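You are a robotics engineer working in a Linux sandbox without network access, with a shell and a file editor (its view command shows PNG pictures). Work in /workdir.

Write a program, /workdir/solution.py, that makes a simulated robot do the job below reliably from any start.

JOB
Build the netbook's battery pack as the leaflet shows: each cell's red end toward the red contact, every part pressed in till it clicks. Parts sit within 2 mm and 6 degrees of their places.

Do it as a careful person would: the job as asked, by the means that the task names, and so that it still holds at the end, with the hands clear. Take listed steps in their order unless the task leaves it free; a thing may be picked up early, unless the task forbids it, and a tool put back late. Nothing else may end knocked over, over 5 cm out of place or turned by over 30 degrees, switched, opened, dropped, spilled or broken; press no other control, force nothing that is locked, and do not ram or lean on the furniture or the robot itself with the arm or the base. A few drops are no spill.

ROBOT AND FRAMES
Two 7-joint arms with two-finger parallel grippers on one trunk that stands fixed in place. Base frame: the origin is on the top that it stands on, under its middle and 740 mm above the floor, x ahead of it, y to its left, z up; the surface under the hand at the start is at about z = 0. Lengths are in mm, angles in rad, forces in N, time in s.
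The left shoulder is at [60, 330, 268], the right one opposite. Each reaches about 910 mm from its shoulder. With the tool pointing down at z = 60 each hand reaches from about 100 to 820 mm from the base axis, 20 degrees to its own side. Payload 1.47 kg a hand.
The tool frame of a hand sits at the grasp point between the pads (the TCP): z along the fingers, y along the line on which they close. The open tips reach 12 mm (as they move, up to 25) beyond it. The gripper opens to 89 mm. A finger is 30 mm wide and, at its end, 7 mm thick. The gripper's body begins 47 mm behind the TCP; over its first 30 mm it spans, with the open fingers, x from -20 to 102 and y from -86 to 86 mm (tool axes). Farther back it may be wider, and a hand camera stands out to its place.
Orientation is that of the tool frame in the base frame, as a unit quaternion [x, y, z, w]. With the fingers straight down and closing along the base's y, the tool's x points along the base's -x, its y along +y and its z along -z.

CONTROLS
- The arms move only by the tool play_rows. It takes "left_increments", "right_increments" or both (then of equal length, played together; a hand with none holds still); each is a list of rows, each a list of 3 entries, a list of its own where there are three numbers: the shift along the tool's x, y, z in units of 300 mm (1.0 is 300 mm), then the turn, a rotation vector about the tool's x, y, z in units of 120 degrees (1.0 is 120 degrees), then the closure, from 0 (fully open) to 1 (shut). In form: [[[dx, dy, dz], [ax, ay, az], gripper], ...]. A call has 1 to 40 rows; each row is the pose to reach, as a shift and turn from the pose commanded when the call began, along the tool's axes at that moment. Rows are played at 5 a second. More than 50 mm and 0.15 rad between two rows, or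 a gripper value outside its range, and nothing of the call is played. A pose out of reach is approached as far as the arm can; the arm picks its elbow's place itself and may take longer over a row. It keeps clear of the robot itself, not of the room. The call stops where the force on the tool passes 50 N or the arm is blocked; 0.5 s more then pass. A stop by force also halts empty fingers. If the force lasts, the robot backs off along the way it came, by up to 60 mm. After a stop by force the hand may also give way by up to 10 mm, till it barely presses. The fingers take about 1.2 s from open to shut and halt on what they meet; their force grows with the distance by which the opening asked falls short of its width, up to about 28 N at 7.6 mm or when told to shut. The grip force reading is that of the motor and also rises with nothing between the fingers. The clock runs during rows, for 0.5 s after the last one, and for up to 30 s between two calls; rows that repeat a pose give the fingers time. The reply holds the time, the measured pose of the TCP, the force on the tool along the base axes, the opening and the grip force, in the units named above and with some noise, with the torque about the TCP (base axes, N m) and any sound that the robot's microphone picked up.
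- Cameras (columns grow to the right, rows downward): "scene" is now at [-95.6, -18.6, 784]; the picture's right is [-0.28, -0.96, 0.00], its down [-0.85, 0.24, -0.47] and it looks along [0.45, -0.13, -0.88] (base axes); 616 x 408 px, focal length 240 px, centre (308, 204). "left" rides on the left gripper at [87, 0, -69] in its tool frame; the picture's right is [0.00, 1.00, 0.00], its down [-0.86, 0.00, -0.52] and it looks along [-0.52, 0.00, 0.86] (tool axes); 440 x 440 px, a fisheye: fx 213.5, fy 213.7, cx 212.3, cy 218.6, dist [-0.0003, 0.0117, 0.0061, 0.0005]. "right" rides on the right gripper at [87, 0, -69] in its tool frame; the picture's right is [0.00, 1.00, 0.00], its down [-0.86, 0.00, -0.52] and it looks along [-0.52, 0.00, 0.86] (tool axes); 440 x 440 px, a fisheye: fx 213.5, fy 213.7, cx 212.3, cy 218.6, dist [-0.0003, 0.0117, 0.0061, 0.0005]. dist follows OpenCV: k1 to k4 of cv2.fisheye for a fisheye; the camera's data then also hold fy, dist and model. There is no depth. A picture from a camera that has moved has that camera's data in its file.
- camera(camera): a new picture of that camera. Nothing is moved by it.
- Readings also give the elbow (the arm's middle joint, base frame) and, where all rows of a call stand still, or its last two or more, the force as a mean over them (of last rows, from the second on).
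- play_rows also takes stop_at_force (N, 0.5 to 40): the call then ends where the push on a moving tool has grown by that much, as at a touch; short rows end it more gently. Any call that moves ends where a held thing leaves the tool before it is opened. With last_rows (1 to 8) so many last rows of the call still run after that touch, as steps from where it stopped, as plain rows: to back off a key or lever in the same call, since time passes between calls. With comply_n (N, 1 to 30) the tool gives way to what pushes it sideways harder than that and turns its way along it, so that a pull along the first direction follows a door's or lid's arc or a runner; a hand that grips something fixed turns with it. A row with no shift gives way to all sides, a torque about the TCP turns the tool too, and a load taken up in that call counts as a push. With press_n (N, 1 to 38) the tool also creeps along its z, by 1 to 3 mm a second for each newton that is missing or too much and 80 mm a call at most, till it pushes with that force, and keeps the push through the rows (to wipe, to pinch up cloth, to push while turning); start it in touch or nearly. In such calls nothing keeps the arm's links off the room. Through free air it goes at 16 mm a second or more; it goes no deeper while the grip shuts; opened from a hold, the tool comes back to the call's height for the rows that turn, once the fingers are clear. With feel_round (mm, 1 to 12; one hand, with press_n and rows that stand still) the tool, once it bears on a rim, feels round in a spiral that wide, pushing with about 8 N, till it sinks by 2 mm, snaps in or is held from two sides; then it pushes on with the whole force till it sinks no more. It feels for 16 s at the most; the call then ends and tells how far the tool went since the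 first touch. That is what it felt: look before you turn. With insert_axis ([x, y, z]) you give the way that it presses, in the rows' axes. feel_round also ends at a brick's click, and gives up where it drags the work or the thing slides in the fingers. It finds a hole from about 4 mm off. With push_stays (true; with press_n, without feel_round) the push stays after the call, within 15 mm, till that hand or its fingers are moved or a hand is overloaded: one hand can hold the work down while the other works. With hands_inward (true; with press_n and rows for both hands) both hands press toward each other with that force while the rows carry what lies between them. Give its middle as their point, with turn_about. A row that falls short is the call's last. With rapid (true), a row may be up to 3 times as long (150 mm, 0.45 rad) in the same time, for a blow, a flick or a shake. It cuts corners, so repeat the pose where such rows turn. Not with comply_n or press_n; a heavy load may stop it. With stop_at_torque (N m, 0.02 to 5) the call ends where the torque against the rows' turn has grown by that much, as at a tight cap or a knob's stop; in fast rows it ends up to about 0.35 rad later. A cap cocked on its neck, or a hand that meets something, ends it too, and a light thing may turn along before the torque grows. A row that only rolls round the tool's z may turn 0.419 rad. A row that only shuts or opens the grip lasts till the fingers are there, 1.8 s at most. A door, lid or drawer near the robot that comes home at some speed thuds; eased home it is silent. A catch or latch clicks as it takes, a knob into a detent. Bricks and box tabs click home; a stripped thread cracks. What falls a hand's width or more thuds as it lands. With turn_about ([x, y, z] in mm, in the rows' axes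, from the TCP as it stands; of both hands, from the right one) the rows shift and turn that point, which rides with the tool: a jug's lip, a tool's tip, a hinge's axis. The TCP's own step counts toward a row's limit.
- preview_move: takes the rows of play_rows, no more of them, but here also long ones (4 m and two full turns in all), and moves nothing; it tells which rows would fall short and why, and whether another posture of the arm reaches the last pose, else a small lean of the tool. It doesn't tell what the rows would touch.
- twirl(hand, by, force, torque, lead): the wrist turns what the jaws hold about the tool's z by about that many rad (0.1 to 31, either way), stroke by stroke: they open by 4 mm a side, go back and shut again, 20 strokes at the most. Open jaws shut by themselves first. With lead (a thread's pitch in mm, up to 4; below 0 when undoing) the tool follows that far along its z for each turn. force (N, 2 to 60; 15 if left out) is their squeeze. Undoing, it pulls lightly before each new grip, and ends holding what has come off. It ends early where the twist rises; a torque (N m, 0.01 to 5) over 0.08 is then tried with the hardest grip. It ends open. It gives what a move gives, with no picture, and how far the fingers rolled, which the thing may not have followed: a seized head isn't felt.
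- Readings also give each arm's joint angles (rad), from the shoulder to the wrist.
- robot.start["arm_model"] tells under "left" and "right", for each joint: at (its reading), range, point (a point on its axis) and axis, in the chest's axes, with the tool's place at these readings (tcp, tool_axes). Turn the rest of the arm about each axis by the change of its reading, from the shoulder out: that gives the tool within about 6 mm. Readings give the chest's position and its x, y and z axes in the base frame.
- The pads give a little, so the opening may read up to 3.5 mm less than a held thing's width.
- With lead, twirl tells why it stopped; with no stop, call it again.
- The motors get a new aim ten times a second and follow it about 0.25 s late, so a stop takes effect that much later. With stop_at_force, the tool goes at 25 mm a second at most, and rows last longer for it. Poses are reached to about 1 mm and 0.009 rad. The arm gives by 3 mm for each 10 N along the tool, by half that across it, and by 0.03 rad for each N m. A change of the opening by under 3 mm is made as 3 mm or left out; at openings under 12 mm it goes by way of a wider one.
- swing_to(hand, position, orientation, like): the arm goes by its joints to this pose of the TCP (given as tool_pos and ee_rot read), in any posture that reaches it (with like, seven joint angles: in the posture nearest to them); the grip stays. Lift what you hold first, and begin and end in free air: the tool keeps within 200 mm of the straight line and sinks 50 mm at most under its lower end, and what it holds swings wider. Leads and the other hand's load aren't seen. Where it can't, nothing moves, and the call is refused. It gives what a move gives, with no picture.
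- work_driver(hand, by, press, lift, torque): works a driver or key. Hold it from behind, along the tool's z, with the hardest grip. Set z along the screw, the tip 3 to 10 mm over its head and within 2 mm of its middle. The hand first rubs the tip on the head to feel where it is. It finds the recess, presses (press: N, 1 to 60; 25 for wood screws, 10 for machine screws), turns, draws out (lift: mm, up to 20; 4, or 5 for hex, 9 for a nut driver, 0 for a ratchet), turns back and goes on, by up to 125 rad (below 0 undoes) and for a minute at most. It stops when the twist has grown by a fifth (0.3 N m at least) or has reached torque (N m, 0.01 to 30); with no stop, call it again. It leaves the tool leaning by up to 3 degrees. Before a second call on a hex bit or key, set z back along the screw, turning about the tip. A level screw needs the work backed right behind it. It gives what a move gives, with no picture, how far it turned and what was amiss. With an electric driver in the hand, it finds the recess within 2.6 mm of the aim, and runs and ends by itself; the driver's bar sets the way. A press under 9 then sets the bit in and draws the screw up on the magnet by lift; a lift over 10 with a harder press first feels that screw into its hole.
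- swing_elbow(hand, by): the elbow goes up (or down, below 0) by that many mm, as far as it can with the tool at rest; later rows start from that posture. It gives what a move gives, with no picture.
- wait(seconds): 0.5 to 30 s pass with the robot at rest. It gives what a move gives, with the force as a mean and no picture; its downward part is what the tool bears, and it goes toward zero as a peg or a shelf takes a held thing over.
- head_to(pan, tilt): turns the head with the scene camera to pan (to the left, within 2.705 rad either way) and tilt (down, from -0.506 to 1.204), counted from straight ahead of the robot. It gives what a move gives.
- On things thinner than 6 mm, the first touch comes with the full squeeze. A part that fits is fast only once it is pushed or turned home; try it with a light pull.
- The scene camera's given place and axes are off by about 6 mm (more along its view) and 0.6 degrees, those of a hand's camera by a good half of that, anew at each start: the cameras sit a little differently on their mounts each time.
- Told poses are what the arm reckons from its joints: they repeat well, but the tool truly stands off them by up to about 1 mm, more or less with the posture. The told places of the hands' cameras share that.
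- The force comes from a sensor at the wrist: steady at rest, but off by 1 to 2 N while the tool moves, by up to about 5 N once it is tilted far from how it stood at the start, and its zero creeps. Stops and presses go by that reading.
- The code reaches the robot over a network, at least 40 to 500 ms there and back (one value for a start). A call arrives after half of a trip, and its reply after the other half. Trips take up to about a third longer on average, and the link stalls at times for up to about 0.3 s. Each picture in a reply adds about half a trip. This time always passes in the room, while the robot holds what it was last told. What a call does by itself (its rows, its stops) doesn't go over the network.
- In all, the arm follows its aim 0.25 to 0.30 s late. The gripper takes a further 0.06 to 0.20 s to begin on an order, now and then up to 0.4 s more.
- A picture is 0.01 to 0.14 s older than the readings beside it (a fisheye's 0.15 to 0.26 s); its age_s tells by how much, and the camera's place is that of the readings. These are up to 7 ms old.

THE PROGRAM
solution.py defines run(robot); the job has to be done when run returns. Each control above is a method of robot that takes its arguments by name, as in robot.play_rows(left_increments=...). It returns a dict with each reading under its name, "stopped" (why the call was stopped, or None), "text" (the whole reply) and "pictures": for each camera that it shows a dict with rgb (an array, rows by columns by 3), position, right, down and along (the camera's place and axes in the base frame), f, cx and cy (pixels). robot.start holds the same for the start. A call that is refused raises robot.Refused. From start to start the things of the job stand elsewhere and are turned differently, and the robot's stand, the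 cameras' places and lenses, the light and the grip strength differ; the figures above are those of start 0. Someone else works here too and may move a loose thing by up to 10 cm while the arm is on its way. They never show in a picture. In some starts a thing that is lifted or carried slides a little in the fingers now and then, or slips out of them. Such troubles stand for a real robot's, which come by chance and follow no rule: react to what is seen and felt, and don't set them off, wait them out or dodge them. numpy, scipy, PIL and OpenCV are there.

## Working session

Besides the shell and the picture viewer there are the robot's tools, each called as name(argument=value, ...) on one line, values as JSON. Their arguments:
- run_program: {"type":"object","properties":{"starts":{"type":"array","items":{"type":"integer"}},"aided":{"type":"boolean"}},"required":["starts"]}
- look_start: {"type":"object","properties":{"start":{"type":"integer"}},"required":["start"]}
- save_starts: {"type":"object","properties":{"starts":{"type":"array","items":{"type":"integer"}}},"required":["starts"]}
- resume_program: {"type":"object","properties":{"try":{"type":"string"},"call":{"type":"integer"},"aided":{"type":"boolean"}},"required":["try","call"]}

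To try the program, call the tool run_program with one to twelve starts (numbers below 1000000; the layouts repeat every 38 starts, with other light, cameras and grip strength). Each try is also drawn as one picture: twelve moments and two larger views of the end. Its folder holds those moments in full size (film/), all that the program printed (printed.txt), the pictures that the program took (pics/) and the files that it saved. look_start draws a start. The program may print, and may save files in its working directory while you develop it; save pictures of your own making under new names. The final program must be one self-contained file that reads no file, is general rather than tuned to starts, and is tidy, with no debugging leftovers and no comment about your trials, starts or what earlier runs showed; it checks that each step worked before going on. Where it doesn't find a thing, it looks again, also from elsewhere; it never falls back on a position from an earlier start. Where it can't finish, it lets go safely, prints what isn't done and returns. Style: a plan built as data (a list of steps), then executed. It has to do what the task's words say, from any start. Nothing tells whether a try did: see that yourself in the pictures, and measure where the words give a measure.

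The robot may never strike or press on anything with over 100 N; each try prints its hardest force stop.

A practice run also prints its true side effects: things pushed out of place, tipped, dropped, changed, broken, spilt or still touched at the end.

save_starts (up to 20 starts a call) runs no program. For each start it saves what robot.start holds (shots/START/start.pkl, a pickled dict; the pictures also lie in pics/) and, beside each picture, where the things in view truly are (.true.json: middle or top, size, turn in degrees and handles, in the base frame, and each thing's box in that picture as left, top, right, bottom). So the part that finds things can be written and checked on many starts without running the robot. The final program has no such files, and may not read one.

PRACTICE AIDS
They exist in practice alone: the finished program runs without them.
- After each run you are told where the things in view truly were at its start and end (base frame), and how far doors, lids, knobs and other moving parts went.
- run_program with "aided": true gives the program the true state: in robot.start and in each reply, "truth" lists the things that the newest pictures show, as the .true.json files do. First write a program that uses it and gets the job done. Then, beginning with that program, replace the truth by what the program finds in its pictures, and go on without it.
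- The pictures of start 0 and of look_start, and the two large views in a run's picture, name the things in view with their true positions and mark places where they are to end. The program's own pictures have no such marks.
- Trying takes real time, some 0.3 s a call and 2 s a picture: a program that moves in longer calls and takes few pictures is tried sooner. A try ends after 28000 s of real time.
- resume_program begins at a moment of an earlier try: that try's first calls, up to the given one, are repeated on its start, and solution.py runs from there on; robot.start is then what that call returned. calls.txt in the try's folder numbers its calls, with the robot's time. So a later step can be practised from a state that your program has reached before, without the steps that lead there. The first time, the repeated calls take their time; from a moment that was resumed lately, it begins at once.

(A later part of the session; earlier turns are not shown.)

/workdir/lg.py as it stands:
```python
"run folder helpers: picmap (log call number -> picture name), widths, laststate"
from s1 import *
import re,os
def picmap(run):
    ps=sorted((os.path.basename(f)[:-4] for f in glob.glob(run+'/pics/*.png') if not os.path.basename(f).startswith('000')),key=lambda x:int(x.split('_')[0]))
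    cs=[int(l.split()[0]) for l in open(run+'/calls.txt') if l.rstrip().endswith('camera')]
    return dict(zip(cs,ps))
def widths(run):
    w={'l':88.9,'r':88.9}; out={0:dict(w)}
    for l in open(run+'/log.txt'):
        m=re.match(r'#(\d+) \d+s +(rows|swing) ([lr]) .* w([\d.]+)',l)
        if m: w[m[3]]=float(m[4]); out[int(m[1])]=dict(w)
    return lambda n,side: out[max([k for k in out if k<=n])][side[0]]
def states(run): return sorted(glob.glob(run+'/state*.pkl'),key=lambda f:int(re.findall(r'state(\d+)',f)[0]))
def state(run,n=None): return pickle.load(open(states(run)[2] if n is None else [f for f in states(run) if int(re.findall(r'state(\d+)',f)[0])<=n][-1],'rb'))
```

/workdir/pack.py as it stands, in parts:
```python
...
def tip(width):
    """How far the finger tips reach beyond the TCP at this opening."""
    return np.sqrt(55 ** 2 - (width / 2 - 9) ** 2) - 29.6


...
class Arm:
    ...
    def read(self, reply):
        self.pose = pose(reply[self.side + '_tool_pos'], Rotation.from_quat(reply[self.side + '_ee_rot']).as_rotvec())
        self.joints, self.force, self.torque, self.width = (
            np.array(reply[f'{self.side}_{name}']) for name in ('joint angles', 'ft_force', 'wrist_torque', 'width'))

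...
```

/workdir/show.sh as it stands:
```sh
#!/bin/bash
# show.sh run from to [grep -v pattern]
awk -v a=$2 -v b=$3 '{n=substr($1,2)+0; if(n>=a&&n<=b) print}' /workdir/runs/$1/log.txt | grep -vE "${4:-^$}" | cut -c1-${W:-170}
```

run_program(starts=[161,163,166,167,169,171,172,174,175,177], aided=true)

```text
start 161: the program ran to its end; ended at 1156 s after 676 calls; force stops 0; side effects: none; picture: runs/039_start161/film.png
truly, at the start (base frame, mm): black contact middle [384.0, 180.0, 15.0], turned -13.0 degrees; link contact middle [475.0, 243.0, 15.0], turned -69.0 degrees; link contact middle [380.0, 394.0, 15.0], turned 120.0 degrees; red contact middle [288.0, 286.0, 15.0], turned 28.0 degrees; lithium cell middle [401.0, -159.0, 21.0], turned 90.0 degrees; lithium cell middle [291.0, -197.0, 21.0], turned 137.0 degrees; lithium cell middle [317.0, -103.0, 21.0], turned 118.0 degrees; lithium cell middle [369.0, -392.0, 9.0], turned -1.0 degrees; lithium cell middle [119.0, -59.0, 9.0], turned 50.0 degrees; lithium cell middle [218.0, -303.0, 21.0], turned 92.0 degrees; protection board middle [286.0, 420.0, 15.0], turned 72.0 degrees; blade connector middle [239.0, 32.0, 15.0], turned 13.0 degrees; battery lid middle [440.0, 55.0, 19.0], turned -90.0 degrees; battery leaflet middle [605.0, 55.0, 133.0], turned -90.0 degrees; battery shell middle [330.0, 55.0, 23.0], turned -90.0 degrees; green work board middle [340.0, 55.0, 10.0], turned -90.0 degrees
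truly, at the end (base frame, mm): battery lid middle [330.0, 54.0, 29.0], turned -90.0 degrees
protection board: pressed in
blade connector: pressed in
black contact: pressed in
red contact: pressed in
left link: pressed in
right link: pressed in
left back cell: pressed in
middle back cell: pressed in
right back cell: pressed in
left front cell: pressed in
middle front cell: pressed in
right front cell: pressed in
lid: pressed in

start 163: the program ran to its end; ended at 1101 s after 686 calls; force stops 0; side effects: none; picture: runs/039_start163/film.png
truly, at the start (base frame, mm): black contact middle [488.0, 50.0, 15.0], turned 2.0 degrees; link contact middle [466.0, 169.0, 15.0], turned -118.0 degrees; link contact middle [361.0, 308.0, 15.0], turned 57.0 degrees; red contact middle [354.0, 356.0, 15.0], turned 146.0 degrees; lithium cell middle [424.0, -190.0, 26.0], turned -90.0 degrees; lithium cell middle [450.0, -340.0, 21.0], turned -88.0 degrees; lithium cell middle [349.0, -190.0, 26.0], turned -90.0 degrees; lithium cell middle [373.0, -344.0, 21.0], turned 87.0 degrees; lithium cell middle [171.0, -107.0, 16.0], turned -160.0 degrees; lithium cell middle [260.0, -235.0, 21.0], turned -40.0 degrees; protection board middle [495.0, 354.0, 14.0], turned 173.0 degrees; blade connector middle [244.0, 362.0, 15.0], turned -24.0 degrees; battery lid middle [440.0, 5.0, 19.0], turned -90.0 degrees; battery leaflet middle [609.0, 2.0, 133.0], turned -91.0 degrees; battery shell middle [330.0, 5.0, 23.0], turned -90.0 degrees; green work board middle [340.0, 5.0, 10.0], turned -90.0 degrees
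truly, at the end (base frame, mm): battery lid middle [330.0, 5.0, 29.0], turned -90.0 degrees
protection board: pressed in
blade connector: pressed in
black contact: pressed in
red contact: pressed in
left link: pressed in
right link: pressed in
left back cell: pressed in
middle back cell: pressed in
right back cell: pressed in
left front cell: pressed in
middle front cell: pressed in
right front cell: pressed in
lid: pressed in

start 166: the program ran to its end; ended at 1186 s after 757 calls; force stops 1, the hardest at 50 N; side effects: none; picture: runs/039_start166/film.png
truly, at the start (base frame, mm): black contact middle [324.0, 121.0, 15.0], turned -64.0 degrees; link contact middle [453.0, 150.0, 15.0], turned 135.0 degrees; link contact middle [446.0, 239.0, 15.0], turned 18.0 degrees; red contact middle [482.0, 255.0, 15.0], turned 0.0 degrees; lithium cell middle [440.0, -198.0, 21.0], turned 155.0 degrees; lithium cell middle [483.0, -381.0, 21.0], turned -103.0 degrees; lithium cell middle [323.0, -211.0, 21.0], turned 26.0 degrees; lithium cell middle [410.0, -415.0, 21.0], turned 174.0 degrees; lithium cell middle [203.0, -298.0, 21.0], turned -113.0 degrees; lithium cell middle [226.0, -86.0, 21.0], turned 37.0 degrees; protection board middle [310.0, 312.0, 15.0], turned -35.0 degrees; blade connector middle [209.0, 87.0, 15.0], turned 135.0 degrees; battery lid middle [440.0, -45.0, 19.0], turned -90.0 degrees; battery leaflet middle [613.0, -55.0, 133.0], turned -89.0 degrees; battery shell middle [330.0, -45.0, 23.0], turned -90.0 degrees; green work board middle [340.0, -45.0, 10.0], turned -90.0 degrees
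truly, at the end (base frame, mm): black contact middle [335.0, 62.0, 24.0], turned -90.0 degrees; link contact middle [335.0, -9.0, 24.0], turned -91.0 degrees; link contact middle [335.0, -81.0, 24.0], turned 90.0 degrees; red contact middle [335.0, -152.0, 24.0], turned 90.0 degrees; lithium cell middle [324.0, -45.0, 23.0], turned -90.0 degrees; lithium cell middle [346.0, 27.0, 23.0], turned -90.0 degrees; lithium cell middle [324.0, -116.0, 23.0], turned -90.0 degrees; lithium cell middle [346.0, -45.0, 23.0], turned -90.0 degrees; lithium cell middle [346.0, -116.0, 23.0], turned -90.0 degrees; lithium cell middle [324.0, 27.0, 23.0], turned -90.0 degrees; battery lid middle [330.0, -45.0, 29.0], turned -90.0 degrees
protection board: the protection board slipped out of the left hand
protection board: pressed in
blade connector: pressed in
black contact: pressed in
red contact: pressed in
left link: pressed in
right link: the fingers missed the yellow contact
right link: the fingers missed the yellow contact
right link: pressed in
left back cell: pressed in
middle back cell: pressed in
right back cell: pressed in
left front cell: pressed in
middle front cell: pressed in
right front cell: pressed in
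lid: pressed in

start 167: the program ran to its end; ended at 2914 s after 1185 calls; force stops 0; side effects: none; picture: runs/039_start167/film.png
truly, at the start (base frame, mm): black contact middle [373.0, 196.0, 15.0], turned -171.0 degrees; link contact middle [289.0, 170.0, 15.0], turned -48.0 degrees; link contact middle [490.0, 305.0, 15.0], turned 0.0 degrees; red contact middle [422.0, 380.0, 15.0], turned 83.0 degrees; lithium cell middle [461.0, -177.0, 21.0], turned -121.0 degrees; lithium cell middle [316.0, -358.0, 21.0], turned -98.0 degrees; lithium cell middle [326.0, -151.0, 21.0], turned 37.0 degrees; lithium cell middle [288.0, -234.0, 21.0], turned -160.0 degrees; lithium cell middle [155.0, -127.0, 9.0], turned 145.0 degrees; lithium cell middle [237.0, -68.0, 21.0], turned -96.0 degrees; protection board middle [428.0, 250.0, 15.0], turned -176.0 degrees; blade connector middle [164.0, 3.0, 3.0], turned -19.0 degrees; battery lid middle [440.0, 5.0, 19.0], turned -90.0 degrees; battery shell middle [330.0, 5.0, 23.0], turned -90.0 degrees; green work board middle [340.0, 5.0, 10.0], turned -90.0 degrees; battery leaflet middle [610.0, -16.0, 133.0], turned -90.0 degrees
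truly, at the end (base frame, mm): black contact middle [335.0, 112.0, 24.0], turned -90.0 degrees; link contact middle [336.0, 40.0, 24.0], turned 90.0 degrees; link contact middle [230.0, 26.0, 15.0], turned -128.0 degrees; red contact middle [336.0, -103.0, 24.0], turned 90.0 degrees; lithium cell middle [461.0, -177.0, 21.0], turned -121.0 degrees; lithium cell middle [316.0, -358.0, 21.0], turned -98.0 degrees; lithium cell middle [326.0, -151.0, 21.0], turned 37.0 degrees; lithium cell middle [288.0, -234.0, 21.0], turned -160.0 degrees; lithium cell middle [155.0, -127.0, 9.0], turned 145.0 degrees; lithium cell middle [237.0, -68.0, 21.0], turned -96.0 degrees; protection board middle [308.0, 30.0, 24.0], turned -90.0 degrees; blade connector middle [308.0, -67.0, 24.0], turned 90.0 degrees; battery lid middle [440.0, 5.0, 19.0], turned -90.0 degrees
protection board: pressed in
blade connector: the blade connector leaves the other hand no room
blade connector: pressed in
black contact: pressed in
red contact: pressed in
left link: pressed in
right link: no yellow contact is to be seen
right link: no yellow contact is to be seen
right link: no yellow contact is to be seen
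right link: no yellow contact is to be seen
right link: no yellow contact is to be seen
right link: no yellow contact is to be seen
right link: no yellow contact is to be seen
right link: no yellow contact is to be seen
right link: no yellow contact is to be seen
right link: no yellow contact is to be seen
right link: no yellow contact is to be seen
right link: no yellow contact is to be seen
right link: no yellow contact is to be seen
right link: no yellow contact is to be seen
right link: no yellow contact is to be seen
right link: no yellow contact is to be seen
right link: no yellow contact is to be seen
right link: no yellow contact is to be seen
right link: no yellow contact is to be seen
right link: no yellow contact is to be seen
right link: no yellow contact is to be seen
right link: no yellow contact is to be seen
right link: no yellow contact is to be seen
right link: no yellow contact is to be seen
right link: no yellow contact is to be seen
right link: no yellow contact is to be seen
right link: no yellow contact is to be seen
not done: right link, left back cell, middle back cell, right back cell, left front cell, middle front cell, right front cell, lid

start 169: the program ran to its end; ended at 1233 s after 773 calls; force stops 0; side effects: none; picture: runs/039_start169/film.png
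truly, at the start (base frame, mm): black contact middle [467.0, 249.0, 15.0], turned -64.0 degrees; link contact middle [381.0, 254.0, 15.0], turned 3.0 degrees; link contact middle [451.0, 360.0, 15.0], turned 158.0 degrees; red contact middle [335.0, 426.0, 15.0], turned 80.0 degrees; lithium cell middle [396.0, -106.0, 21.0], turned -112.0 degrees; lithium cell middle [454.0, -295.0, 21.0], turned 168.0 degrees; lithium cell middle [349.0, -140.0, 26.0], turned -90.0 degrees; lithium cell middle [294.0, -311.0, 21.0], turned 99.0 degrees; lithium cell middle [151.0, -162.0, 9.0], turned -19.0 degrees; lithium cell middle [169.0, -14.0, 9.0], turned -73.0 degrees; protection board middle [450.0, 435.0, 15.0], turned 2.0 degrees; blade connector middle [198.0, 169.0, 15.0], turned 103.0 degrees; battery lid middle [440.0, 55.0, 19.0], turned -90.0 degrees; battery shell middle [330.0, 55.0, 23.0], turned -90.0 degrees; green work board middle [340.0, 55.0, 10.0], turned -90.0 degrees; battery leaflet middle [614.0, 46.0, 133.0], turned -89.0 degrees
truly, at the end (base frame, mm): battery lid middle [330.0, 55.0, 29.0], turned -90.0 degrees
protection board: pressed in
blade connector: pressed in
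black contact: pressed in
red contact: pressed in
left link: pressed in
right link: the fingers missed the yellow contact
right link: the fingers missed the yellow contact
right link: pressed in
left back cell: pressed in
middle back cell: pressed in
right back cell: pressed in
left front cell: pressed in
middle front cell: pressed in
right front cell: pressed in
lid: pressed in

start 171: the program ran to its end; ended at 1318 s after 790 calls; force stops 0; side effects: none; picture: runs/039_start171/film.png
truly, at the start (base frame, mm): black contact middle [384.0, 95.0, 15.0], turned 161.0 degrees; link contact middle [468.0, 223.0, 15.0], turned 42.0 degrees; link contact middle [486.0, 277.0, 15.0], turned 8.0 degrees; red contact middle [496.0, 364.0, 12.0], turned 0.0 degrees; lithium cell middle [465.0, -158.0, 21.0], turned 131.0 degrees; lithium cell middle [482.0, -369.0, 21.0], turned -42.0 degrees; lithium cell middle [319.0, -176.0, 21.0], turned 99.0 degrees; lithium cell middle [410.0, -225.0, 21.0], turned 152.0 degrees; lithium cell middle [223.0, -132.0, 21.0], turned 170.0 degrees; lithium cell middle [175.0, -261.0, 17.0], turned 172.0 degrees; protection board middle [300.0, 380.0, 15.0], turned -41.0 degrees; blade connector middle [215.0, 90.0, 15.0], turned 163.0 degrees; battery lid middle [440.0, 5.0, 19.0], turned -90.0 degrees; battery leaflet middle [605.0, 5.0, 133.0], turned -90.0 degrees; battery shell middle [330.0, 5.0, 23.0], turned -90.0 degrees; green work board middle [340.0, 5.0, 10.0], turned -90.0 degrees
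truly, at the end (base frame, mm): battery lid middle [330.0, 5.0, 29.0], turned -90.0 degrees
protection board: pressed in
blade connector: pressed in
black contact: the fingers met something beside the black contact
black contact: the fingers met something beside the black contact
black contact: pressed in
red contact: pressed in
left link: pressed in
right link: pressed in
left back cell: pressed in
middle back cell: pressed in
right back cell: pressed in
left front cell: pressed in
middle front cell: pressed in
right front cell: pressed in
lid: pressed in

start 172: the program ran to its end; ended at 1317 s after 763 calls; force stops 0; side effects: none; picture: runs/039_start172/film.png
truly, at the start (base frame, mm): black contact middle [383.0, 247.0, 15.0], turned -88.0 degrees; link contact middle [475.0, 214.0, 15.0], turned -113.0 degrees; link contact middle [440.0, 452.0, 3.0], turned 55.0 degrees; red contact middle [439.0, 343.0, 15.0], turned 68.0 degrees; lithium cell middle [424.0, -140.0, 26.0], turned -90.0 degrees; lithium cell middle [484.0, -218.0, 21.0], turned 116.0 degrees; lithium cell middle [349.0, -140.0, 26.0], turned -90.0 degrees; lithium cell middle [327.0, -286.0, 21.0], turned 103.0 degrees; lithium cell middle [225.0, -139.0, 21.0], turned 110.0 degrees; lithium cell middle [237.0, -288.0, 21.0], turned -66.0 degrees; protection board middle [348.0, 345.0, 15.0], turned -74.0 degrees; blade connector middle [196.0, 192.0, 15.0], turned 36.0 degrees; battery lid middle [440.0, 55.0, 19.0], turned -90.0 degrees; battery shell middle [330.0, 55.0, 23.0], turned -90.0 degrees; green work board middle [340.0, 55.0, 10.0], turned -90.0 degrees; battery leaflet middle [605.0, 55.0, 133.0], turned -90.0 degrees
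truly, at the end (base frame, mm): battery lid middle [330.0, 55.0, 29.0], turned -90.0 degrees
protection board: pressed in
blade connector: pressed in
black contact: pressed in
red contact: pressed in
left link: the right hand cannot get there
left link: the right hand cannot get there
left link: the right hand cannot get there
left link: pressed in
right link: pressed in
left back cell: pressed in
middle back cell: pressed in
right back cell: pressed in
left front cell: pressed in
middle front cell: pressed in
right front cell: pressed in
lid: pressed in

start 174: the program ran to its end; ended at 1300 s after 741 calls; force stops 0; side effects: none; picture: runs/039_start174/film.png
truly, at the start (base frame, mm): black contact middle [296.0, 15.0, 15.0], turned -108.0 degrees; link contact middle [437.0, -44.0, 15.0], turned 8.0 degrees; link contact middle [454.0, 160.0, 3.0], turned 135.0 degrees; red contact middle [390.0, 218.0, 15.0], turned -87.0 degrees; lithium cell middle [375.0, -321.0, 26.0], turned -92.0 degrees; lithium cell middle [241.0, -385.0, 21.0], turned -157.0 degrees; lithium cell middle [346.0, -342.0, 21.0], turned 111.0 degrees; lithium cell middle [320.0, -521.0, 21.0], turned 130.0 degrees; lithium cell middle [158.0, -138.0, 21.0], turned 2.0 degrees; lithium cell middle [179.0, -484.0, 21.0], turned -29.0 degrees; protection board middle [260.0, 195.0, 15.0], turned -36.0 degrees; blade connector middle [116.0, 127.0, 3.0], turned 56.0 degrees; battery lid middle [359.0, -139.0, 19.0], turned -88.0 degrees; battery leaflet middle [555.0, -145.0, 133.0], turned -90.0 degrees; battery shell middle [280.0, -145.0, 23.0], turned -90.0 degrees; green work board middle [290.0, -145.0, 10.0], turned -90.0 degrees
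truly, at the end (base frame, mm): black contact middle [286.0, -38.0, 24.0], turned -90.0 degrees; link contact middle [286.0, -109.0, 24.0], turned 89.0 degrees; link contact middle [286.0, -181.0, 24.0], turned 90.0 degrees; red contact middle [286.0, -252.0, 24.0], turned -90.0 degrees; lithium cell middle [275.0, -145.0, 23.0], turned -90.0 degrees; lithium cell middle [275.0, -73.0, 23.0], turned -91.0 degrees; lithium cell middle [275.0, -216.0, 23.0], turned -90.0 degrees; lithium cell middle [297.0, -145.0, 23.0], turned -90.0 degrees; lithium cell middle [297.0, -73.0, 23.0], turned -90.0 degrees; lithium cell middle [297.0, -216.0, 23.0], turned -90.0 degrees; battery lid middle [280.0, -145.0, 29.0], turned -90.0 degrees; battery leaflet middle [555.0, -145.0, 133.0], turned -90.0 degrees; battery shell middle [280.0, -145.0, 23.0], turned -90.0 degrees
protection board: pressed in
blade connector: pressed in
black contact: pressed in
red contact: the red contact has been moved
red contact: pressed in
left link: pressed in
right link: pressed in
left back cell: pressed in
middle back cell: pressed in
right back cell: pressed in
left front cell: pressed in
middle front cell: pressed in
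right front cell: pressed in
lid: pressed in

start 175: the program ran to its end; ended at 1208 s after 701 calls; force stops 0; side effects: none; picture: runs/039_start175/film.png
truly, at the start (base frame, mm): black contact middle [292.0, -234.0, 15.0], turned -90.0 degrees; link contact middle [247.0, 93.0, 15.0], turned -46.0 degrees; link contact middle [451.0, 246.0, 3.0], turned 104.0 degrees; red contact middle [436.0, 187.0, 15.0], turned -8.0 degrees; lithium cell middle [415.0, -310.0, 21.0], turned -59.0 degrees; lithium cell middle [429.0, -408.0, 21.0], turned -79.0 degrees; lithium cell middle [299.0, -290.0, 26.0], turned -90.0 degrees; lithium cell middle [266.0, -416.0, 21.0], turned -62.0 degrees; lithium cell middle [158.0, -258.0, 21.0], turned 167.0 degrees; lithium cell middle [225.0, -321.0, 25.0], turned -94.0 degrees; protection board middle [349.0, 277.0, 15.0], turned 135.0 degrees; blade connector middle [163.0, -18.0, 15.0], turned -125.0 degrees; battery lid middle [390.0, -95.0, 19.0], turned -90.0 degrees; battery leaflet middle [555.0, -95.0, 133.0], turned -90.0 degrees; battery shell middle [280.0, -95.0, 23.0], turned -90.0 degrees; green work board middle [290.0, -95.0, 10.0], turned -90.0 degrees
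truly, at the end (base frame, mm): black contact middle [285.0, 12.0, 24.0], turned 91.0 degrees; link contact middle [285.0, -131.0, 24.0], turned -90.0 degrees; link contact middle [285.0, -59.0, 24.0], turned -90.0 degrees; red contact middle [285.0, -202.0, 24.0], turned 90.0 degrees; lithium cell middle [296.0, -23.0, 23.0], turned -90.0 degrees; lithium cell middle [296.0, -95.0, 23.0], turned -90.0 degrees; lithium cell middle [296.0, -166.0, 23.0], turned -90.0 degrees; lithium cell middle [274.0, -166.0, 23.0], turned -90.0 degrees; lithium cell middle [274.0, -23.0, 23.0], turned -90.0 degrees; lithium cell middle [274.0, -95.0, 23.0], turned -90.0 degrees; battery lid middle [280.0, -95.0, 29.0], turned -90.0 degrees
protection board: pressed in
blade connector: pressed in
black contact: pressed in
red contact: pressed in
left link: pressed in
right link: pressed in
left back cell: pressed in
middle back cell: pressed in
right back cell: pressed in
left front cell: pressed in
middle front cell: pressed in
right front cell: pressed in
lid: pressed in

start 177: the program ran to its end; ended at 1781 s after 857 calls; force stops 0; side effects: none; picture: runs/039_start177/film.png
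truly, at the start (base frame, mm): black contact middle [435.0, 197.0, 15.0], turned -12.0 degrees; link contact middle [365.0, 225.0, 25.0], turned -90.0 degrees; link contact middle [326.0, 264.0, 15.0], turned -165.0 degrees; red contact middle [279.0, 352.0, 15.0], turned -83.0 degrees; lithium cell middle [399.0, -154.0, 21.0], turned -179.0 degrees; lithium cell middle [414.0, -318.0, 21.0], turned -70.0 degrees; lithium cell middle [404.0, -212.0, 21.0], turned 48.0 degrees; lithium cell middle [315.0, -358.0, 21.0], turned 44.0 degrees; lithium cell middle [189.0, -215.0, 21.0], turned -33.0 degrees; lithium cell middle [227.0, -356.0, 21.0], turned 96.0 degrees; protection board middle [373.0, 367.0, 15.0], turned -1.0 degrees; blade connector middle [207.0, 179.0, 15.0], turned 149.0 degrees; battery lid middle [390.0, 5.0, 19.0], turned -90.0 degrees; battery leaflet middle [556.0, 74.0, 133.0], turned -90.0 degrees; battery shell middle [280.0, 5.0, 23.0], turned -90.0 degrees; green work board middle [290.0, 5.0, 10.0], turned -90.0 degrees
truly, at the end (base frame, mm): black contact middle [285.0, 112.0, 24.0], turned 89.0 degrees; link contact middle [285.0, 41.0, 24.0], turned -90.0 degrees; link contact middle [450.0, 40.0, 3.0], turned 180.0 degrees; red contact middle [286.0, -102.0, 24.0], turned -89.0 degrees; lithium cell middle [399.0, -154.0, 21.0], turned -179.0 degrees; lithium cell middle [414.0, -318.0, 21.0], turned -70.0 degrees; lithium cell middle [404.0, -212.0, 21.0], turned 48.0 degrees; lithium cell middle [315.0, -358.0, 21.0], turned 44.0 degrees; lithium cell middle [189.0, -215.0, 21.0], turned -33.0 degrees; lithium cell middle [227.0, -356.0, 21.0], turned 96.0 degrees; protection board middle [258.0, 30.0, 24.0], turned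 -89.0 degrees; blade connector middle [258.0, -67.0, 24.0], turned 90.0 degrees; battery lid middle [390.0, 5.0, 19.0], turned -90.0 degrees
protection board: pressed in
blade connector: pressed in
black contact: pressed in
red contact: pressed in
left link: pressed in
right link: the yellow contact slipped out of the left hand
right link: the fingers cannot get at the yellow contact
right link: the fingers cannot get at the yellow contact
right link: the fingers cannot get at the yellow contact
right link: the fingers cannot get at the yellow contact
right link: the fingers cannot get at the yellow contact
right link: the fingers cannot get at the yellow contact
right link: the fingers cannot get at the yellow contact
right link: the fingers cannot get at the yellow contact
right link: the fingers cannot get at the yellow contact
right link: the fingers cannot get at the yellow contact
right link: the fingers cannot get at the yellow contact
right link: the fingers cannot get at the yellow contact
right link: the fingers cannot get at the yellow contact
right link: the fingers cannot get at the yellow contact
right link: the fingers cannot get at the yellow contact
right link: the fingers cannot get at the yellow contact
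right link: the fingers cannot get at the yellow contact
right link: the fingers cannot get at the yellow contact
right link: the fingers cannot get at the yellow contact
right link: the fingers cannot get at the yellow contact
right link: the fingers cannot get at the yellow contact
right link: the fingers cannot get at the yellow contact
right link: the fingers cannot get at the yellow contact
right link: the fingers cannot get at the yellow contact
right link: the fingers cannot get at the yellow contact
right link: the fingers cannot get at the yellow contact
right link: the fingers cannot get at the yellow contact
right link: the fingers cannot get at the yellow contact
not done: right link, left back cell, middle back cell, right back cell, left front cell, middle front cell, right front cell, lid
```

```bash
cd /workdir
grep -nE "SETBACK|=====" runs/039_start167/log.txt | sed -n 1,24p | cut -c1-150; grep -E "find yellow" runs/039_start167/log.txt | head -14 | cut -c1-200
```

```text
2:#0 0s ===== protection board cpu 1
51:#63 159s ===== protection board cpu 138
58:#69 170s ===== protection board cpu 139
78:#86 200s ===== protection board cpu 141
105:#110 241s ===== blade connector cpu 144
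122:#127 281s ===== blade connector cpu 156
133:#136 296s SETBACK hand_over the blade connector leaves the other hand no room
135:#136 296s ===== blade connector cpu 159
144:#143 313s ===== blade connector cpu 160
159:#158 343s ===== blade connector cpu 166
176:#172 371s ===== blade connector cpu 169
208:#201 415s ===== black contact cpu 171
230:#222 460s ===== black contact cpu 182
246:#236 485s ===== black contact cpu 184
272:#260 524s ===== red contact cpu 187
297:#284 571s ===== red contact cpu 199
303:#288 581s ===== red contact cpu 200
321:#305 613s ===== red contact cpu 205
337:#319 638s ===== red contact cpu 207
361:#341 676s ===== left link cpu 210
380:#359 726s ===== left link cpu 230
396:#373 750s ===== left link cpu 231
424:#399 789s ===== right link cpu 233
447:#427 843s ===== right link cpu 263
#48 95s   find yellow contact 0.73 [289.8, 170.0, 14.9] x[0.74, 0.67, -0.0] z[0.67, -0.74, -0.0] err[0.8, 0.0, -0.1] true yaw-48.0 tilt90 21s
#348 697s   find yellow contact 0.49 [290.5, 169.4, 15.7] x[0.75, 0.66, 0.0] z[0.66, -0.75, -0.01] err[1.5, -0.6, 0.7] true yaw-48.0 tilt90 9s
#427 843s   find yellow contact none
#453 915s   find yellow contact none
#479 987s   find yellow contact none
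#505 1060s   find yellow contact none
#531 1137s   find yellow contact none
#557 1216s   find yellow contact none
#583 1294s   find yellow contact none
#609 1367s   find yellow contact none
#635 1438s   find yellow contact none
#661 1515s   find yellow contact none
#687 1586s   find yellow contact none
#713 1652s   find yellow contact none
```

```bash
cd /workdir && grep -E "SETBACK|force|Force" runs/039_start166/log.txt | cut -c1-220 | head -20; cat rp.py; cat mos.py
```

```text
#64 134s SETBACK pick the protection board slipped out of the left hand
#117 215s    rows r n3 d[-0.8, -0.5, 8.3] a[-0.2, -0.2, -0.1] feel 3 -> [308.4, -20.1, 58.8] F[0.1, 0.2, 0.6] w0.0 stopped in row 3 (right hand): the force on the tool changed heard: snap
#171 298s    rows r n3 d[0.1, 0.3, 8.1] a[-0.1, -0.2, 0.3] feel 3 -> [308.4, -117.3, 59.2] F[0.0, 0.1, 1.8] w0.0 stopped in row 3 (right hand): the force on the tool changed
#228 383s    rows r n3 d[0.2, 0.2, 8.6] a[0.1, 0.2, 0.2] feel 3 -> [336.4, 56.4, 59.5] F[-0.4, 0.1, 1.6] w0.0 stopped in row 3 (right hand): the force on the tool changed
#262 436s    rows l n10 d[-0.2, -0.0, 46.5] a[0.1, -0.2, -0.0] feel 3 -> [231.2, -11.0, 37.2] F[-0.1, 0.1, 0.9] w40.5 stopped in row 10 (left hand): the force on the tool changed
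#316 511s    rows r n3 d[0.1, 0.3, 8.8] a[0.2, -0.2, 0.0] feel 3 -> [336.3, -146.6, 59.5] F[-0.2, 0.4, 1.5] w0.0 stopped in row 3 (right hand): the force on the tool changed
#376 601s    rows r n5 d[0.3, -0.4, 12.6] a[-0.1, -0.0, 0.0] feel 7 -> [347.5, -10.2, 51.5] F[-0.1, -0.4, 1.5] w5.1 stopped in row 5 (right hand): the force on the tool changed
#381 607s    rows r n3 d[0.1, -0.2, 8.7] a[0.2, -0.0, -0.2] feel 3 -> [336.5, -9.4, 59.5] F[0.2, -0.2, 1.2] w0.0 stopped in row 3 (right hand): the force on the tool changed
#405 646s SETBACK close_on the fingers missed the yellow contact
#405 646s SETBACK pick the fingers missed the yellow contact
#421 671s    rows l n1 d[0.0, 0.0, 0.0] a[0.0, -0.0, -0.0] feel None -> [455.8, 235.1, 42.0] F[-0.3, 0.2, 0.0] w0.0 stopped in row 1 (left hand): the force on the tool passed i
#423 673s SETBACK close_on the fingers missed the yellow contact
#423 673s SETBACK pick the fingers missed the yellow contact
#481 758s    rows l n3 d[-0.3, 0.4, 8.9] a[-0.1, 0.2, 0.1] feel 3 -> [336.3, -81.8, 58.9] F[0.2, 0.2, 0.8] w0.0 stopped in row 3 (left hand): the force on the tool changed 
#520 819s    rows r n3 d[0.2, 0.3, 7.6] a[0.2, 0.2, 0.1] feel 3 -> [346.4, 26.1, 57.4] F[-0.6, -0.3, 1.9] w0.0 stopped in row 3 (right hand): the force on the tool changed heard: snap
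#555 878s    rows r n3 d[-0.0, -0.2, 8.7] a[-0.0, -0.2, 0.2] feel 3 -> [346.1, -45.2, 57.1] F[-0.2, -0.3, 0.7] w0.0 stopped in row 3 (right hand): the force on the tool changed
#597 946s    rows l n3 d[-0.4, 0.4, 8.4] a[0.2, 0.2, 0.2] feel 3 -> [346.0, -117.4, 57.0] F[0.3, 0.1, 0.7] w0.0 stopped in row 3 (left hand): the force on the tool changed  heard: snap
#635 1005s    rows r n4 d[0.5, -0.3, 9.2] a[0.0, 0.2, 0.2] feel 3 -> [326.0, 26.2, 57.2] F[-0.6, -0.3, 0.8] w0.0 stopped in row 4 (right hand): the force on the tool changed
#679 1071s    rows r n3 d[0.3, 0.2, 8.1] a[-0.1, -0.1, 0.1] feel 3 -> [324.9, -45.3, 57.2] F[-0.5, 0.0, 1.3] w0.0 stopped in row 3 (right hand): the force on the tool changed heard: snap
#714 1126s    rows r n4 d[-0.3, 0.1, 9.0] a[-0.2, 0.0, -0.2] feel 3 -> [326.0, -117.0, 57.3] F[-1.2, -0.2, 1.2] w0.0 stopped in row 4 (right hand): the force on the tool changed heard: snap
"exact offline replay of find: python3 rp.py run:call[:kind] ...  -> /tmp/a.png"
from lg import *
import sys,time,functools
KINDS={k.name:k for k in (LID,CELL,CONNECTOR,LINK,RED,BLACK,CIRCUIT)}
NAMES={LID:'battery lid',CELL:'lithium cell',CONNECTOR:'blade connector',LINK:'link contact',RED:'red contact',BLACK:'black contact',CIRCUIT:'protection board'}
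@functools.cache
def records(run):
    f=open(run+'/shots.pkl','rb'); R={}
    while True:
        try: r=pickle.load(f); R[r['n']]=r
        except EOFError: break
    return R,dict(zip(R,sorted((os.path.basename(f)[:-4] for f in glob.glob(run+'/pics/*.png') if not os.path.basename(f).startswith('000') and 'scene' not in f),key=lambda x:int(x.split('_')[0]))))
def getshot(run,n,mount=None):
    R,pm=records(run); r=R[n]; p=json.load(open(f'{run}/pics/{pm[n]}.json')); p['rgb']=cv2.imread(f'{run}/pics/{pm[n]}.png')[...,::-1].copy()
    s=Shot(p,r['told'],Guess(r['mount'] if mount is None else mount[0],()),r['cover']); s.n=n
    if mount is not None: s.wobble.pose=mount[1]
    return s
def case(f):
    run=os.path.dirname(f); d=pickle.load(open(f,'rb')); B=Bench(); B.board,B.shell,B.leaflet=d['board'],d['shell'],d['leaflet']
    B.things=[Thing(KINDS[n],p,s) for n,p,s,k in d['things']]; known=[t for t,x in zip(B.things,d['things']) if x[3]]; kind=KINDS[d['kind']]
    S=[getshot(run,n,d['mounts'][n]) for n in d['shots']]; T=d['truth']; T=T['things'] if isinstance(T,dict) and 'things' in T else T
    return (kind,S,B,d['region'],known,d['count'],d['starts'],d['seats']),[t for t in T if t['name']==NAMES[kind]]
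def err(t,T): return min((place(t.pose)-x['centre'] for x in T),key=norm,default=np.full(3,np.nan))
if __name__=='__main__':
    ims=[]
    for a in sys.argv[1:]:
        run,n,*k=a.split(':'); args,T=case(glob.glob(f"runs/{run.replace('_','_start')}/find{n}_{''.join(k)}*.pkl")[0]); kind,S,B=args[:3]; t0=time.time()
        f=find(*args); print(a,f'{time.time()-t0:.1f}s','true',[(x['centre'],x['yaw'],x['tilt']) for x in T][:2])
        for sc,t in f: print(f'   {sc:.2f}',place(t.pose),'x',t.pose[:3,0],'z',t.pose[:3,2],'err',err(t,T))
        c=np.array(eval(os.environ['AT']),float) if 'AT' in os.environ else place(f[0][1].pose) if f else place(args[6][0])
        V=sorted(S,key=lambda s:norm(place(s.camera)-c))[:2]
        ims+=[overlay(s,[kind.guess(t.pose,()) for _,t in f],B.clutter([t for t in B.things if t not in args[4]]),centre=c,r=float(os.environ.get('R',80)),size=400) for s in V]
    ims+=[0*ims[0]]*(-len(ims)%4 if len(ims)>4 else 0)
    cv2.imwrite('/tmp/a.png',np.vstack([np.hstack(ims[i:i+4]) for i in range(0,len(ims),4)])[...,::-1])
import cv2,glob,sys,numpy as np
fs=[f for p in sys.argv[2:] for f in sorted(glob.glob(p))]; tiles=[]
for f in fs:
    im=cv2.imread(f)
    for i in range(0,im.shape[1],im.shape[0]):
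        t=cv2.resize(im[:,i:i+im.shape[0]],(400,400)); cv2.putText(t,'/'.join(f.split('/')[-2:])[:-4].replace('start',''),(3,14),0,.45,(255,255,255),1); tiles.append(t)
n=int(sys.argv[1]); tiles+=[np.zeros_like(tiles[0])]*(-len(tiles)%n)
cv2.imwrite('/tmp/a.png',np.vstack([np.hstack(tiles[i:i+n]) for i in range(0,len(tiles),n)]))
```

```bash
cd /workdir && export OMP_NUM_THREADS=1 OPENBLAS_NUM_THREADS=1; W=210 ./show.sh 039_start166 388 440 "swing"; echo; W=200 ./show.sh 039_start167 48 50; W=200 ./show.sh 039_start167 341 362 "swing"
```

```text
#392 624s   find yellow contact 0.70 [446.4, 238.7, 15.5] x[-0.34, 0.94, -0.0] z[0.94, 0.34, 0.0] err[0.4, -0.3, 0.5] true yaw18.0 tilt90 2s
#392 624s pick left 
#392 624s find_top left 
#395 630s   find_top sup [0.7] moved [0.4, 0.0, 0.2, 0.0, -0.0, 0.0] err[0.5, 0.1, 0.5] true yaw18.0 tilt90
#395 630s   sag -0.21 bottom dir 20 eye [3.0, 150.0, 1.0]
#396 633s    rows l n1 d[0.0, -0.0, 0.0] a[0.0, 0.0, -0.0] feel None -> [448.1, 333.6, 91.4] F[0.0, -0.1, 0.1] w50.8 
#398 637s    rows l n1 d[0.0, -0.0, 0.0] a[-0.0, -0.0, -0.0] feel None -> [452.1, 240.9, 80.0] F[-0.1, 0.0, -0.1] w44.0 
#400 638s   pick sup [0.76, 0.69, 0.72] moved [0.1, 0.3, 0.0, -0.1, 0.1, 0.1] err[0.4, -0.5, 0.8] true yaw18.0 tilt90 lens[-0.1, 0.0, -0.0, -0.0, -0.0, -0.0] lens[-0.0, -0.2, -0.0, 0.0, -0.0, 0.0]
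#400 638s close_on left w41.0 gap1.5 cost5.4 tool [0.0, 24.2, -6.0] x[0.0, 0.0, -1.0] z[0.0, -1.0, 0.0]
#401 640s    rows l n2 d[-0.1, 0.0, 25.1] a[-0.2, 0.0, -0.1] feel 6 -> [451.6, 240.9, 54.8] F[0.1, 0.0, 0.1] w44.0 
#402 641s    rows l n3 d[0.3, 0.1, 14.8] a[0.4, -0.1, -0.1] feel 4 -> [452.6, 241.1, 40.3] F[-0.3, 0.1, 0.7] w44.0 
#403 643s    rows l n1 d[0.0, 0.0, 0.0] a[-0.0, -0.0, -0.0] feel None -> [452.7, 240.7, 42.1] F[0.3, 0.0, 0.3] w0.0 stopped in row 1 (left hand): the held thing left the tool; 
#404 645s    rows l n1 d[0.0, 0.0, 0.0] a[0.0, 0.0, 0.0] feel None -> [452.8, 241.2, 42.6] F[0.2, 0.0, -0.1] w44.0 
#405 646s    rows l n3 d[0.0, 0.0, -35.0] a[0.0, 0.0, 0.0] feel None -> [452.5, 241.4, 77.4] F[-0.2, 0.2, -0.3] w44.0 
#405 646s SETBACK close_on the fingers missed the yellow contact
#405 646s SETBACK pick the fingers missed the yellow contact
#405 646s back_off 
#405 646s ===== right link cpu 231
#405 646s locate left 
#411 655s   find yellow contact 0.65 [449.7, 232.4, 15.4] x[-0.34, 0.94, -0.0] z[0.94, 0.34, 0.0] err[0.7, -0.6, 0.4] true yaw18.0 tilt90 2s
#411 655s pick left 
#411 655s find_top left 
#414 661s   find_top sup [0.69] moved [-0.3, 0.0, -0.3, -0.0, 0.0, -0.0] err[0.9, -0.2, 0.4] true yaw18.0 tilt90
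#414 661s   sag 0.22 bottom dir 20 eye [-4.0, 150.0, -1.0]
#415 663s    rows l n1 d[0.0, 0.0, 0.0] a[0.0, 0.0, 0.0] feel None -> [450.9, 327.5, 91.7] F[-0.2, 0.3, -0.1] w50.8 
#418 666s   pick sup [0.7, 0.64, 0.71] moved [-0.2, 0.7, -0.4, -0.0, 0.0, 0.0] err[0.9, -0.3, 1.0] true yaw18.0 tilt90 lens[-0.2, -0.1, -0.0, 0.0, -0.0, 0.0] lens[-0.2, 0.2, 0.0, -0.0, -0.0, -0.0]
#418 666s close_on left w41.0 gap5 cost3.4 tool [0.0, 23.0, -6.0] x[0.0, 0.0, 1.0] z[0.0, -1.0, 0.0]
#419 668s    rows l n1 d[0.1, 0.1, 24.0] a[-0.1, 0.1, 0.1] feel 6 -> [455.2, 234.9, 54.0] F[0.1, 0.1, 0.0] w50.8 
#420 669s    rows l n3 d[-0.3, -0.2, 15.0] a[-0.0, -0.1, -0.4] feel 4 -> [455.2, 234.0, 39.6] F[-0.1, 0.1, 0.1] w50.8 
#421 671s    rows l n1 d[0.0, 0.0, 0.0] a[0.0, -0.0, -0.0] feel None -> [455.8, 235.1, 42.0] F[-0.3, 0.2, 0.0] w0.0 stopped in row 1 (left hand): the force on the tool passed i
#422 672s    rows l n1 d[0.0, 0.0, 0.0] a[0.0, -0.0, 0.0] feel None -> [456.3, 234.7, 43.0] F[-0.1, 0.3, -0.2] w50.5 
#423 673s    rows l n3 d[0.0, 0.0, -35.0] a[0.0, -0.0, 0.0] feel None -> [455.7, 234.6, 77.9] F[0.3, -0.1, 0.1] w50.8 
#423 673s SETBACK close_on the fingers missed the yellow contact
#423 673s SETBACK pick the fingers missed the yellow contact
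#423 673s back_off 
#424 677s ===== right link cpu 237
#424 677s locate right 
#432 689s   find yellow contact 0.74 [454.3, 225.9, 16.1] x[-0.34, 0.94, 0.01] z[0.94, 0.34, -0.0] err[1.3, -1.1, 1.1] true yaw-39.0 tilt90 1s
#432 689s pick right 
#432 689s find_top right 
#435 694s   find_top sup [0.69] moved [-0.1, 0.0, -0.4, 0.0, 0.1, -0.0] err[1.6, -0.8, 1.1] true yaw-39.0 tilt90
#435 694s   sag 0.28 bottom dir 20 eye [-4.0, 150.0, 4.0]
#436 696s    rows r n1 d[0.0, 0.0, 0.0] a[-0.0, -0.0, 0.0] feel None -> [444.1, 151.1, 83.4] F[0.0, 1.0, 1.3] w50.8 
#439 699s   pick sup [0.78, 0.78, 0.77] moved [-0.2, 0.1, -0.1, -0.2, -0.0, -0.2] err[1.3, -0.9, 1.2] true yaw-39.0 tilt90 lens[-0.1, -0.2, -0.0, 0.0, -0.0, -0.0] lens[-0.1, -0.0, -0.0, -0.0, -0.0, -0.0]
#439 699s close_on right w41.0 gap5 cost2.3 tool [0.0, 22.0, 6.0] x[0.0, 0.0, -1.0] z[0.0, -1.0, 0.0]
#440 700s    rows r n1 d[0.3, -0.1, 24.8] a[0.0, -0.4, -0.0] feel 6 -> [448.9, 223.6, 53.4] F[0.0, -0.2, 0.8] w50.8 

#48 95s    swing r [324.0, -330.0, 423.0] q[0.0, -0.6, 0.0, 2.0, 0.0, 1.8, 0.0] dq0.00 w88.7 
#48 95s   find lid 0.81 [440.3, 4.8, 19.8] x[-0.0, -1.0, -0.0] z[-0.01, -0.0, 1.0] err[0.3, -0.2, 0.8] true yaw-90.0 tilt0 4s
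#48 95s   find cell 0.84 [289.3, -234.2, 21.5] x[-0.94, -0.33, -0.0] z[-0.0, -0.0, 1.0] err[1.3, -0.2, 0.5] true yaw-160.0 tilt11 14s
#48 95s   find cell 0.83 [315.8, -357.1, 21.4] x[-0.13, -0.99, 0.0] z[0.0, 0.0, 1.0] err[-0.2, 0.9, 0.4] true yaw-98.0 tilt11 14s
#48 95s   find cell 0.78 [155.5, -127.4, 9.0] x[-0.82, 0.57, -0.01] z[-0.01, 0.0, 1.0] err[0.5, -0.4, 0.0] true yaw145.0 tilt11 14s
#48 95s   find cell 0.76 [326.4, -151.9, 21.2] x[0.8, 0.6, 0.0] z[-0.0, -0.0, 1.0] err[0.4, -0.9, 0.2] true yaw37.0 tilt11 14s
#48 95s   find cell 0.75 [236.9, -66.8, 21.4] x[-0.11, -0.99, -0.01] z[-0.0, -0.01, 1.0] err[-0.1, 1.2, 0.4] true yaw-96.0 tilt20 14s
#48 95s   find cell 0.74 [461.6, -178.0, 21.5] x[-0.51, -0.86, 0.0] z[-0.0, 0.0, 1.0] err[0.6, -1.0, 0.5] true yaw-121.0 tilt19 14s
#48 95s   find blade connector 0.40 [164.3, 3.6, 3.4] x[0.94, -0.34, 0.0] z[-0.34, -0.94, -0.0] err[0.3, 0.6, 0.4] true yaw-19.0 tilt90 14s
#48 95s   find yellow contact 0.73 [289.8, 170.0, 14.9] x[0.74, 0.67, -0.0] z[0.67, -0.74, -0.0] err[0.8, 0.0, -0.1] true yaw-48.0 tilt90 21s
#48 95s   find red contact 0.74 [422.3, 379.6, 14.6] x[-0.97, 0.23, 0.0] z[0.23, 0.97, -0.0] err[0.3, -0.4, -0.4] true yaw83.0 tilt90 9s
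#48 95s   find black contact 0.61 [373.4, 196.0, 15.2] x[-0.13, 0.99, -0.0] z[0.99, 0.13, -0.0] err[0.4, -0.0, 0.2] true yaw-171.0 tilt90 11s
#48 95s   find protection board 0.62 [428.7, 249.6, 15.7] x[1.0, 0.08, -0.01] z[0.08, -1.0, 0.0] err[0.7, -0.4, 0.7] true yaw-176.0 tilt90 30s
#48 95s locate left 
#49 127s    swing l [393.0, 281.0, 96.0] q[0.3, 0.1, 0.0, 2.3, -0.2, 1.2, 0.4] dq0.06 w88.7 
#341 676s    rows r n4 d[1.9, -2.2, -41.0] a[-0.0, 0.0, 0.0] feel None -> [336.2, -97.0, 93.9] F[-0.2, -0.1, 0.4] w0.0 
#341 676s ===== left link cpu 210
#341 676s locate left 
#348 697s   find yellow contact 0.49 [290.5, 169.4, 15.7] x[0.75, 0.66, 0.0] z[0.66, -0.75, -0.01] err[1.5, -0.6, 0.7] true yaw-48.0 tilt90 9s
#348 697s pick left 
#348 697s find_top left 
#351 712s   find_top sup [0.63] moved [0.3, 0.0, -0.5, 0.0, 0.5, 0.0] err[1.4, -0.1, 0.7] true yaw-48.0 tilt90
#351 712s   sag -0.24 bottom dir -48 eye [5.0, 150.0, 0.0]
#352 713s    rows l n1 d[0.0, -0.0, 0.0] a[-0.0, -0.0, -0.0] feel None -> [372.4, 216.1, 94.8] F[0.3, 0.2, -0.4] w50.3 
#355 718s   pick sup [0.67, 0.69, 0.67] moved [0.3, 0.2, 0.2, 0.2, 0.6, 0.0] err[1.1, -0.7, 0.9] true yaw-48.0 tilt90 lens[-0.5, -0.3, -0.2, 0.0, -0.1, -0.0] lens[-0.0, -0.3, -0.4, 0.0, -0.0, 0.0]
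#355 718s close_on left w41.0 gap5 cost4.2 tool [0.0, 25.0, -0.3] x[0.0, -0.26, -0.97] z[0.0, -0.97, 0.26]
#356 721s    rows l n2 d[-0.2, 0.3, 25.0] a[-0.4, 0.3, -0.6] feel 6 -> [292.6, 165.9, 54.7] F[0.4, 0.1, -0.5] w50.3 
#357 722s    rows l n3 d[-0.1, -0.4, 14.3] a[0.3, 0.1, 0.2] feel 4 -> [290.4, 168.8, 41.6] F[0.3, 0.6, -0.1] w50.3 
#358 724s    rows l n1 d[-0.0, 0.0, 0.0] a[0.0, -0.0, 0.0] feel None -> [290.6, 168.6, 41.9] F[-0.2, 0.5, 0.2] w40.5 
#359 726s    rows l n6 d[-11.6, -0.2, -43.5] a[0.0, 0.0, -0.0] feel None -> [290.4, 169.3, 86.2] F[-0.1, -0.2, -0.7] w40.5 
#359 726s ===== left link cpu 230
#359 726s hand_over left 
#360 728s    rows r n1 d[0.0, 0.0, 0.0] a[0.0, -0.0, -0.0] feel None -> [323.6, -330.1, 423.3] F[0.1, -0.2, 0.3] w34.9 
#360 728s present left 
```

```bash
cd /workdir && cat > st2.py <<'P'
import re,glob,sys,numpy as np
from pack import tip
for f in sorted(f for g in sys.argv[1:] for f in glob.glob(f'runs/{g}*/log.txt')):
    Ls=open(f).read().split('\n'); out=[]
    for i,l in enumerate(Ls):
        m=re.search(r'close_on (\w+) w([\d.]+) gap([\d.]+) cost([\d.]+) tool (\[.*?\]) x(\[.*?\]) z(\[.*?\])',l)
        if not m or 'pick sup' not in Ls[i-1]: continue
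        w=float(m[2]); t,x,z=map(eval,m.groups()[4:])
        if abs(z[1])<0.8: continue
        e=re.search(r'err(\[.*?\])',Ls[i-1]); e=eval(e[1])[2] if e else np.nan
        rows=[r for r in Ls[i+1:i+8] if 'feel 4' in r]
        if not rows: continue
        zz=eval(re.search(r'-> (\[.*?\])',rows[0])[1])[2]; Fz=eval(re.search(r'F(\[.*?\])',Ls[Ls.index(rows[0])+1])[1])[2]
        low=zz-tip(w)*abs(z[1])-15*abs(x[1]); low-=12*(low>8)
        bad='MISS' if any('missed' in r for r in Ls[i:i+9]) else ''
        out.append(f'{m[1][0]}{w:.0f}:p{np.degrees(np.arccos(abs(z[1]))):.0f} e{e} low{low:.1f} F{Fz}{bad}')
    print(f[5:17],' | '.join(out))
P
python3 st2.py 039
```

```text
039_start161 l19:p14 e0.8 low-0.3 F0.0 | l34:p0 e0.7 low0.9 F0.6 | l41:p0 e-0.1 low1.0 F0.3 | l41:p30 e0.2 low1.4 F0.3 | l41:p0 e0.3 low0.4 F0.0 | l41:p0 e-0.2 low0.1 F0.8
039_start163 l19:p0 e0.5 low10.6 F0.4 | l34:p30 e1.4 low1.1 F0.6 | l41:p0 e0.4 low0.9 F0.2 | r41:p0 e0.3 low0.7 F0.0 | l41:p0 e-0.2 low1.5 F1.2 | l41:p0 e0.4 low1.2 F1.1 | l41:p14 e-0.1 low0.3 F1.3
039_start166 l19:p14 e0.4 low1.5 F0.8 | l19:p14 e0.2 low0.1 F0.3 | l34:p14 e1.0 low0.8 F0.6 | l41:p0 e-0.1 low0.8 F0.3 | l41:p0 e0.5 low1.0 F0.4 | l41:p0 e0.4 low1.3 F0.2 | l19:p0 e0.9 low1.6 F0.1 | l41:p0 e0.8 low4.1 F0.3MISS | l41:p0 e1.0 low3.4 F0.0MISS | r41:p0 e1.2 low1.9 F1.2
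039_start167 l19:p0 e0.4 low0.8 F0.6 | r19:p0 e1.1 low1.3 F-0.2 | l34:p0 e0.7 low0.4 F0.0 | l41:p0 e0.3 low1.3 F0.3 | l41:p0 e0.3 low2.1 F0.3 | l41:p0 e0.3 low1.4 F-0.1 | l41:p14 e0.9 low2.2 F0.2 | r19:p14 e0.7 low2.1 F-0.7 | l19:p0 e0.9 low2.4 F-0.4
039_start169 l19:p0 e0.7 low0.3 F0.6 | l34:p14 e1.0 low0.5 F0.0 | l41:p0 e0.5 low2.6 F0.4 | l41:p0 e0.5 low0.9 F0.9 | l41:p0 e0.4 low1.1 F1.0 | l41:p0 e0.9 low1.5 F1.0 | l41:p0 e0.6 low3.5 F2.1MISS | l41:p0 e0.9 low3.1 F4.8MISS | r19:p30 e-0.5 low-0.2 F-1.0 | l41:p0 e0.4 low0.8 F0.8
039_start171 l19:p14 e0.7 low0.6 F0.0 | l34:p14 e1.2 low0.6 F0.2 | l41:p0 e0.1 low8.5 F-0.4 | l41:p0 e0.3 low8.6 F-0.1 | r41:p0 e0.2 low0.7 F0.2 | l41:p0 e0.1 low-0.6 F-0.5 | r41:p0 e0.4 low1.3 F0.5 | l41:p0 e0.7 low1.1 F0.4 | r41:p0 e0.9 low1.1 F-0.1 | l41:p0 e0.6 low1.8 F0.2
039_start172 l19:p14 e0.4 low0.3 F-0.1 | r34:p0 e0.4 low1.2 F0.9 | l41:p0 e0.1 low1.1 F0.2 | l41:p0 e0.3 low0.9 F0.0 | l41:p0 e-0.5 low0.9 F0.0 | l41:p0 e0.3 low1.3 F0.1 | l41:p0 e0.5 low1.3 F0.0 | l19:p0 e0.6 low1.0 F0.0 | r41:p0 e0.7 low1.7 F0.6
039_start174 l19:p14 e-0.1 low0.2 F0.2 | r34:p0 e0.8 low0.6 F0.2 | l41:p0 e0.6 low2.0 F-0.1 | l41:p0 e0.1 low0.5 F0.7 | r41:p0 e0.1 low1.6 F0.2 | r41:p0 e0.4 low1.1 F-0.3 | l41:p0 e0.4 low1.1 F0.4 | l41:p0 e0.6 low0.9 F0.4
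039_start175 l19:p14 e0.7 low0.6 F0.5 | l34:p0 e1.0 low1.4 F0.3 | r41:p0 e-0.1 low1.1 F1.0 | l41:p0 e0.3 low1.6 F0.1 | l41:p0 e0.3 low1.1 F0.1 | l41:p0 e0.8 low1.7 F-0.2 | l41:p0 e1.0 low1.8 F-0.3 | l19:p0 e0.7 low0.8 F-0.1
039_start177 l19:p0 e0.6 low1.3 F0.1 | l34:p30 e0.6 low0.7 F0.4 | r41:p0 e0.0 low0.4 F0.5 | r41:p0 e0.5 low0.9 F0.6 | l41:p30 e-0.3 low0.5 F-0.2 | r41:p0 e0.0 low1.2 F0.5 | l41:p0 e0.7 low2.6 F0.4
```

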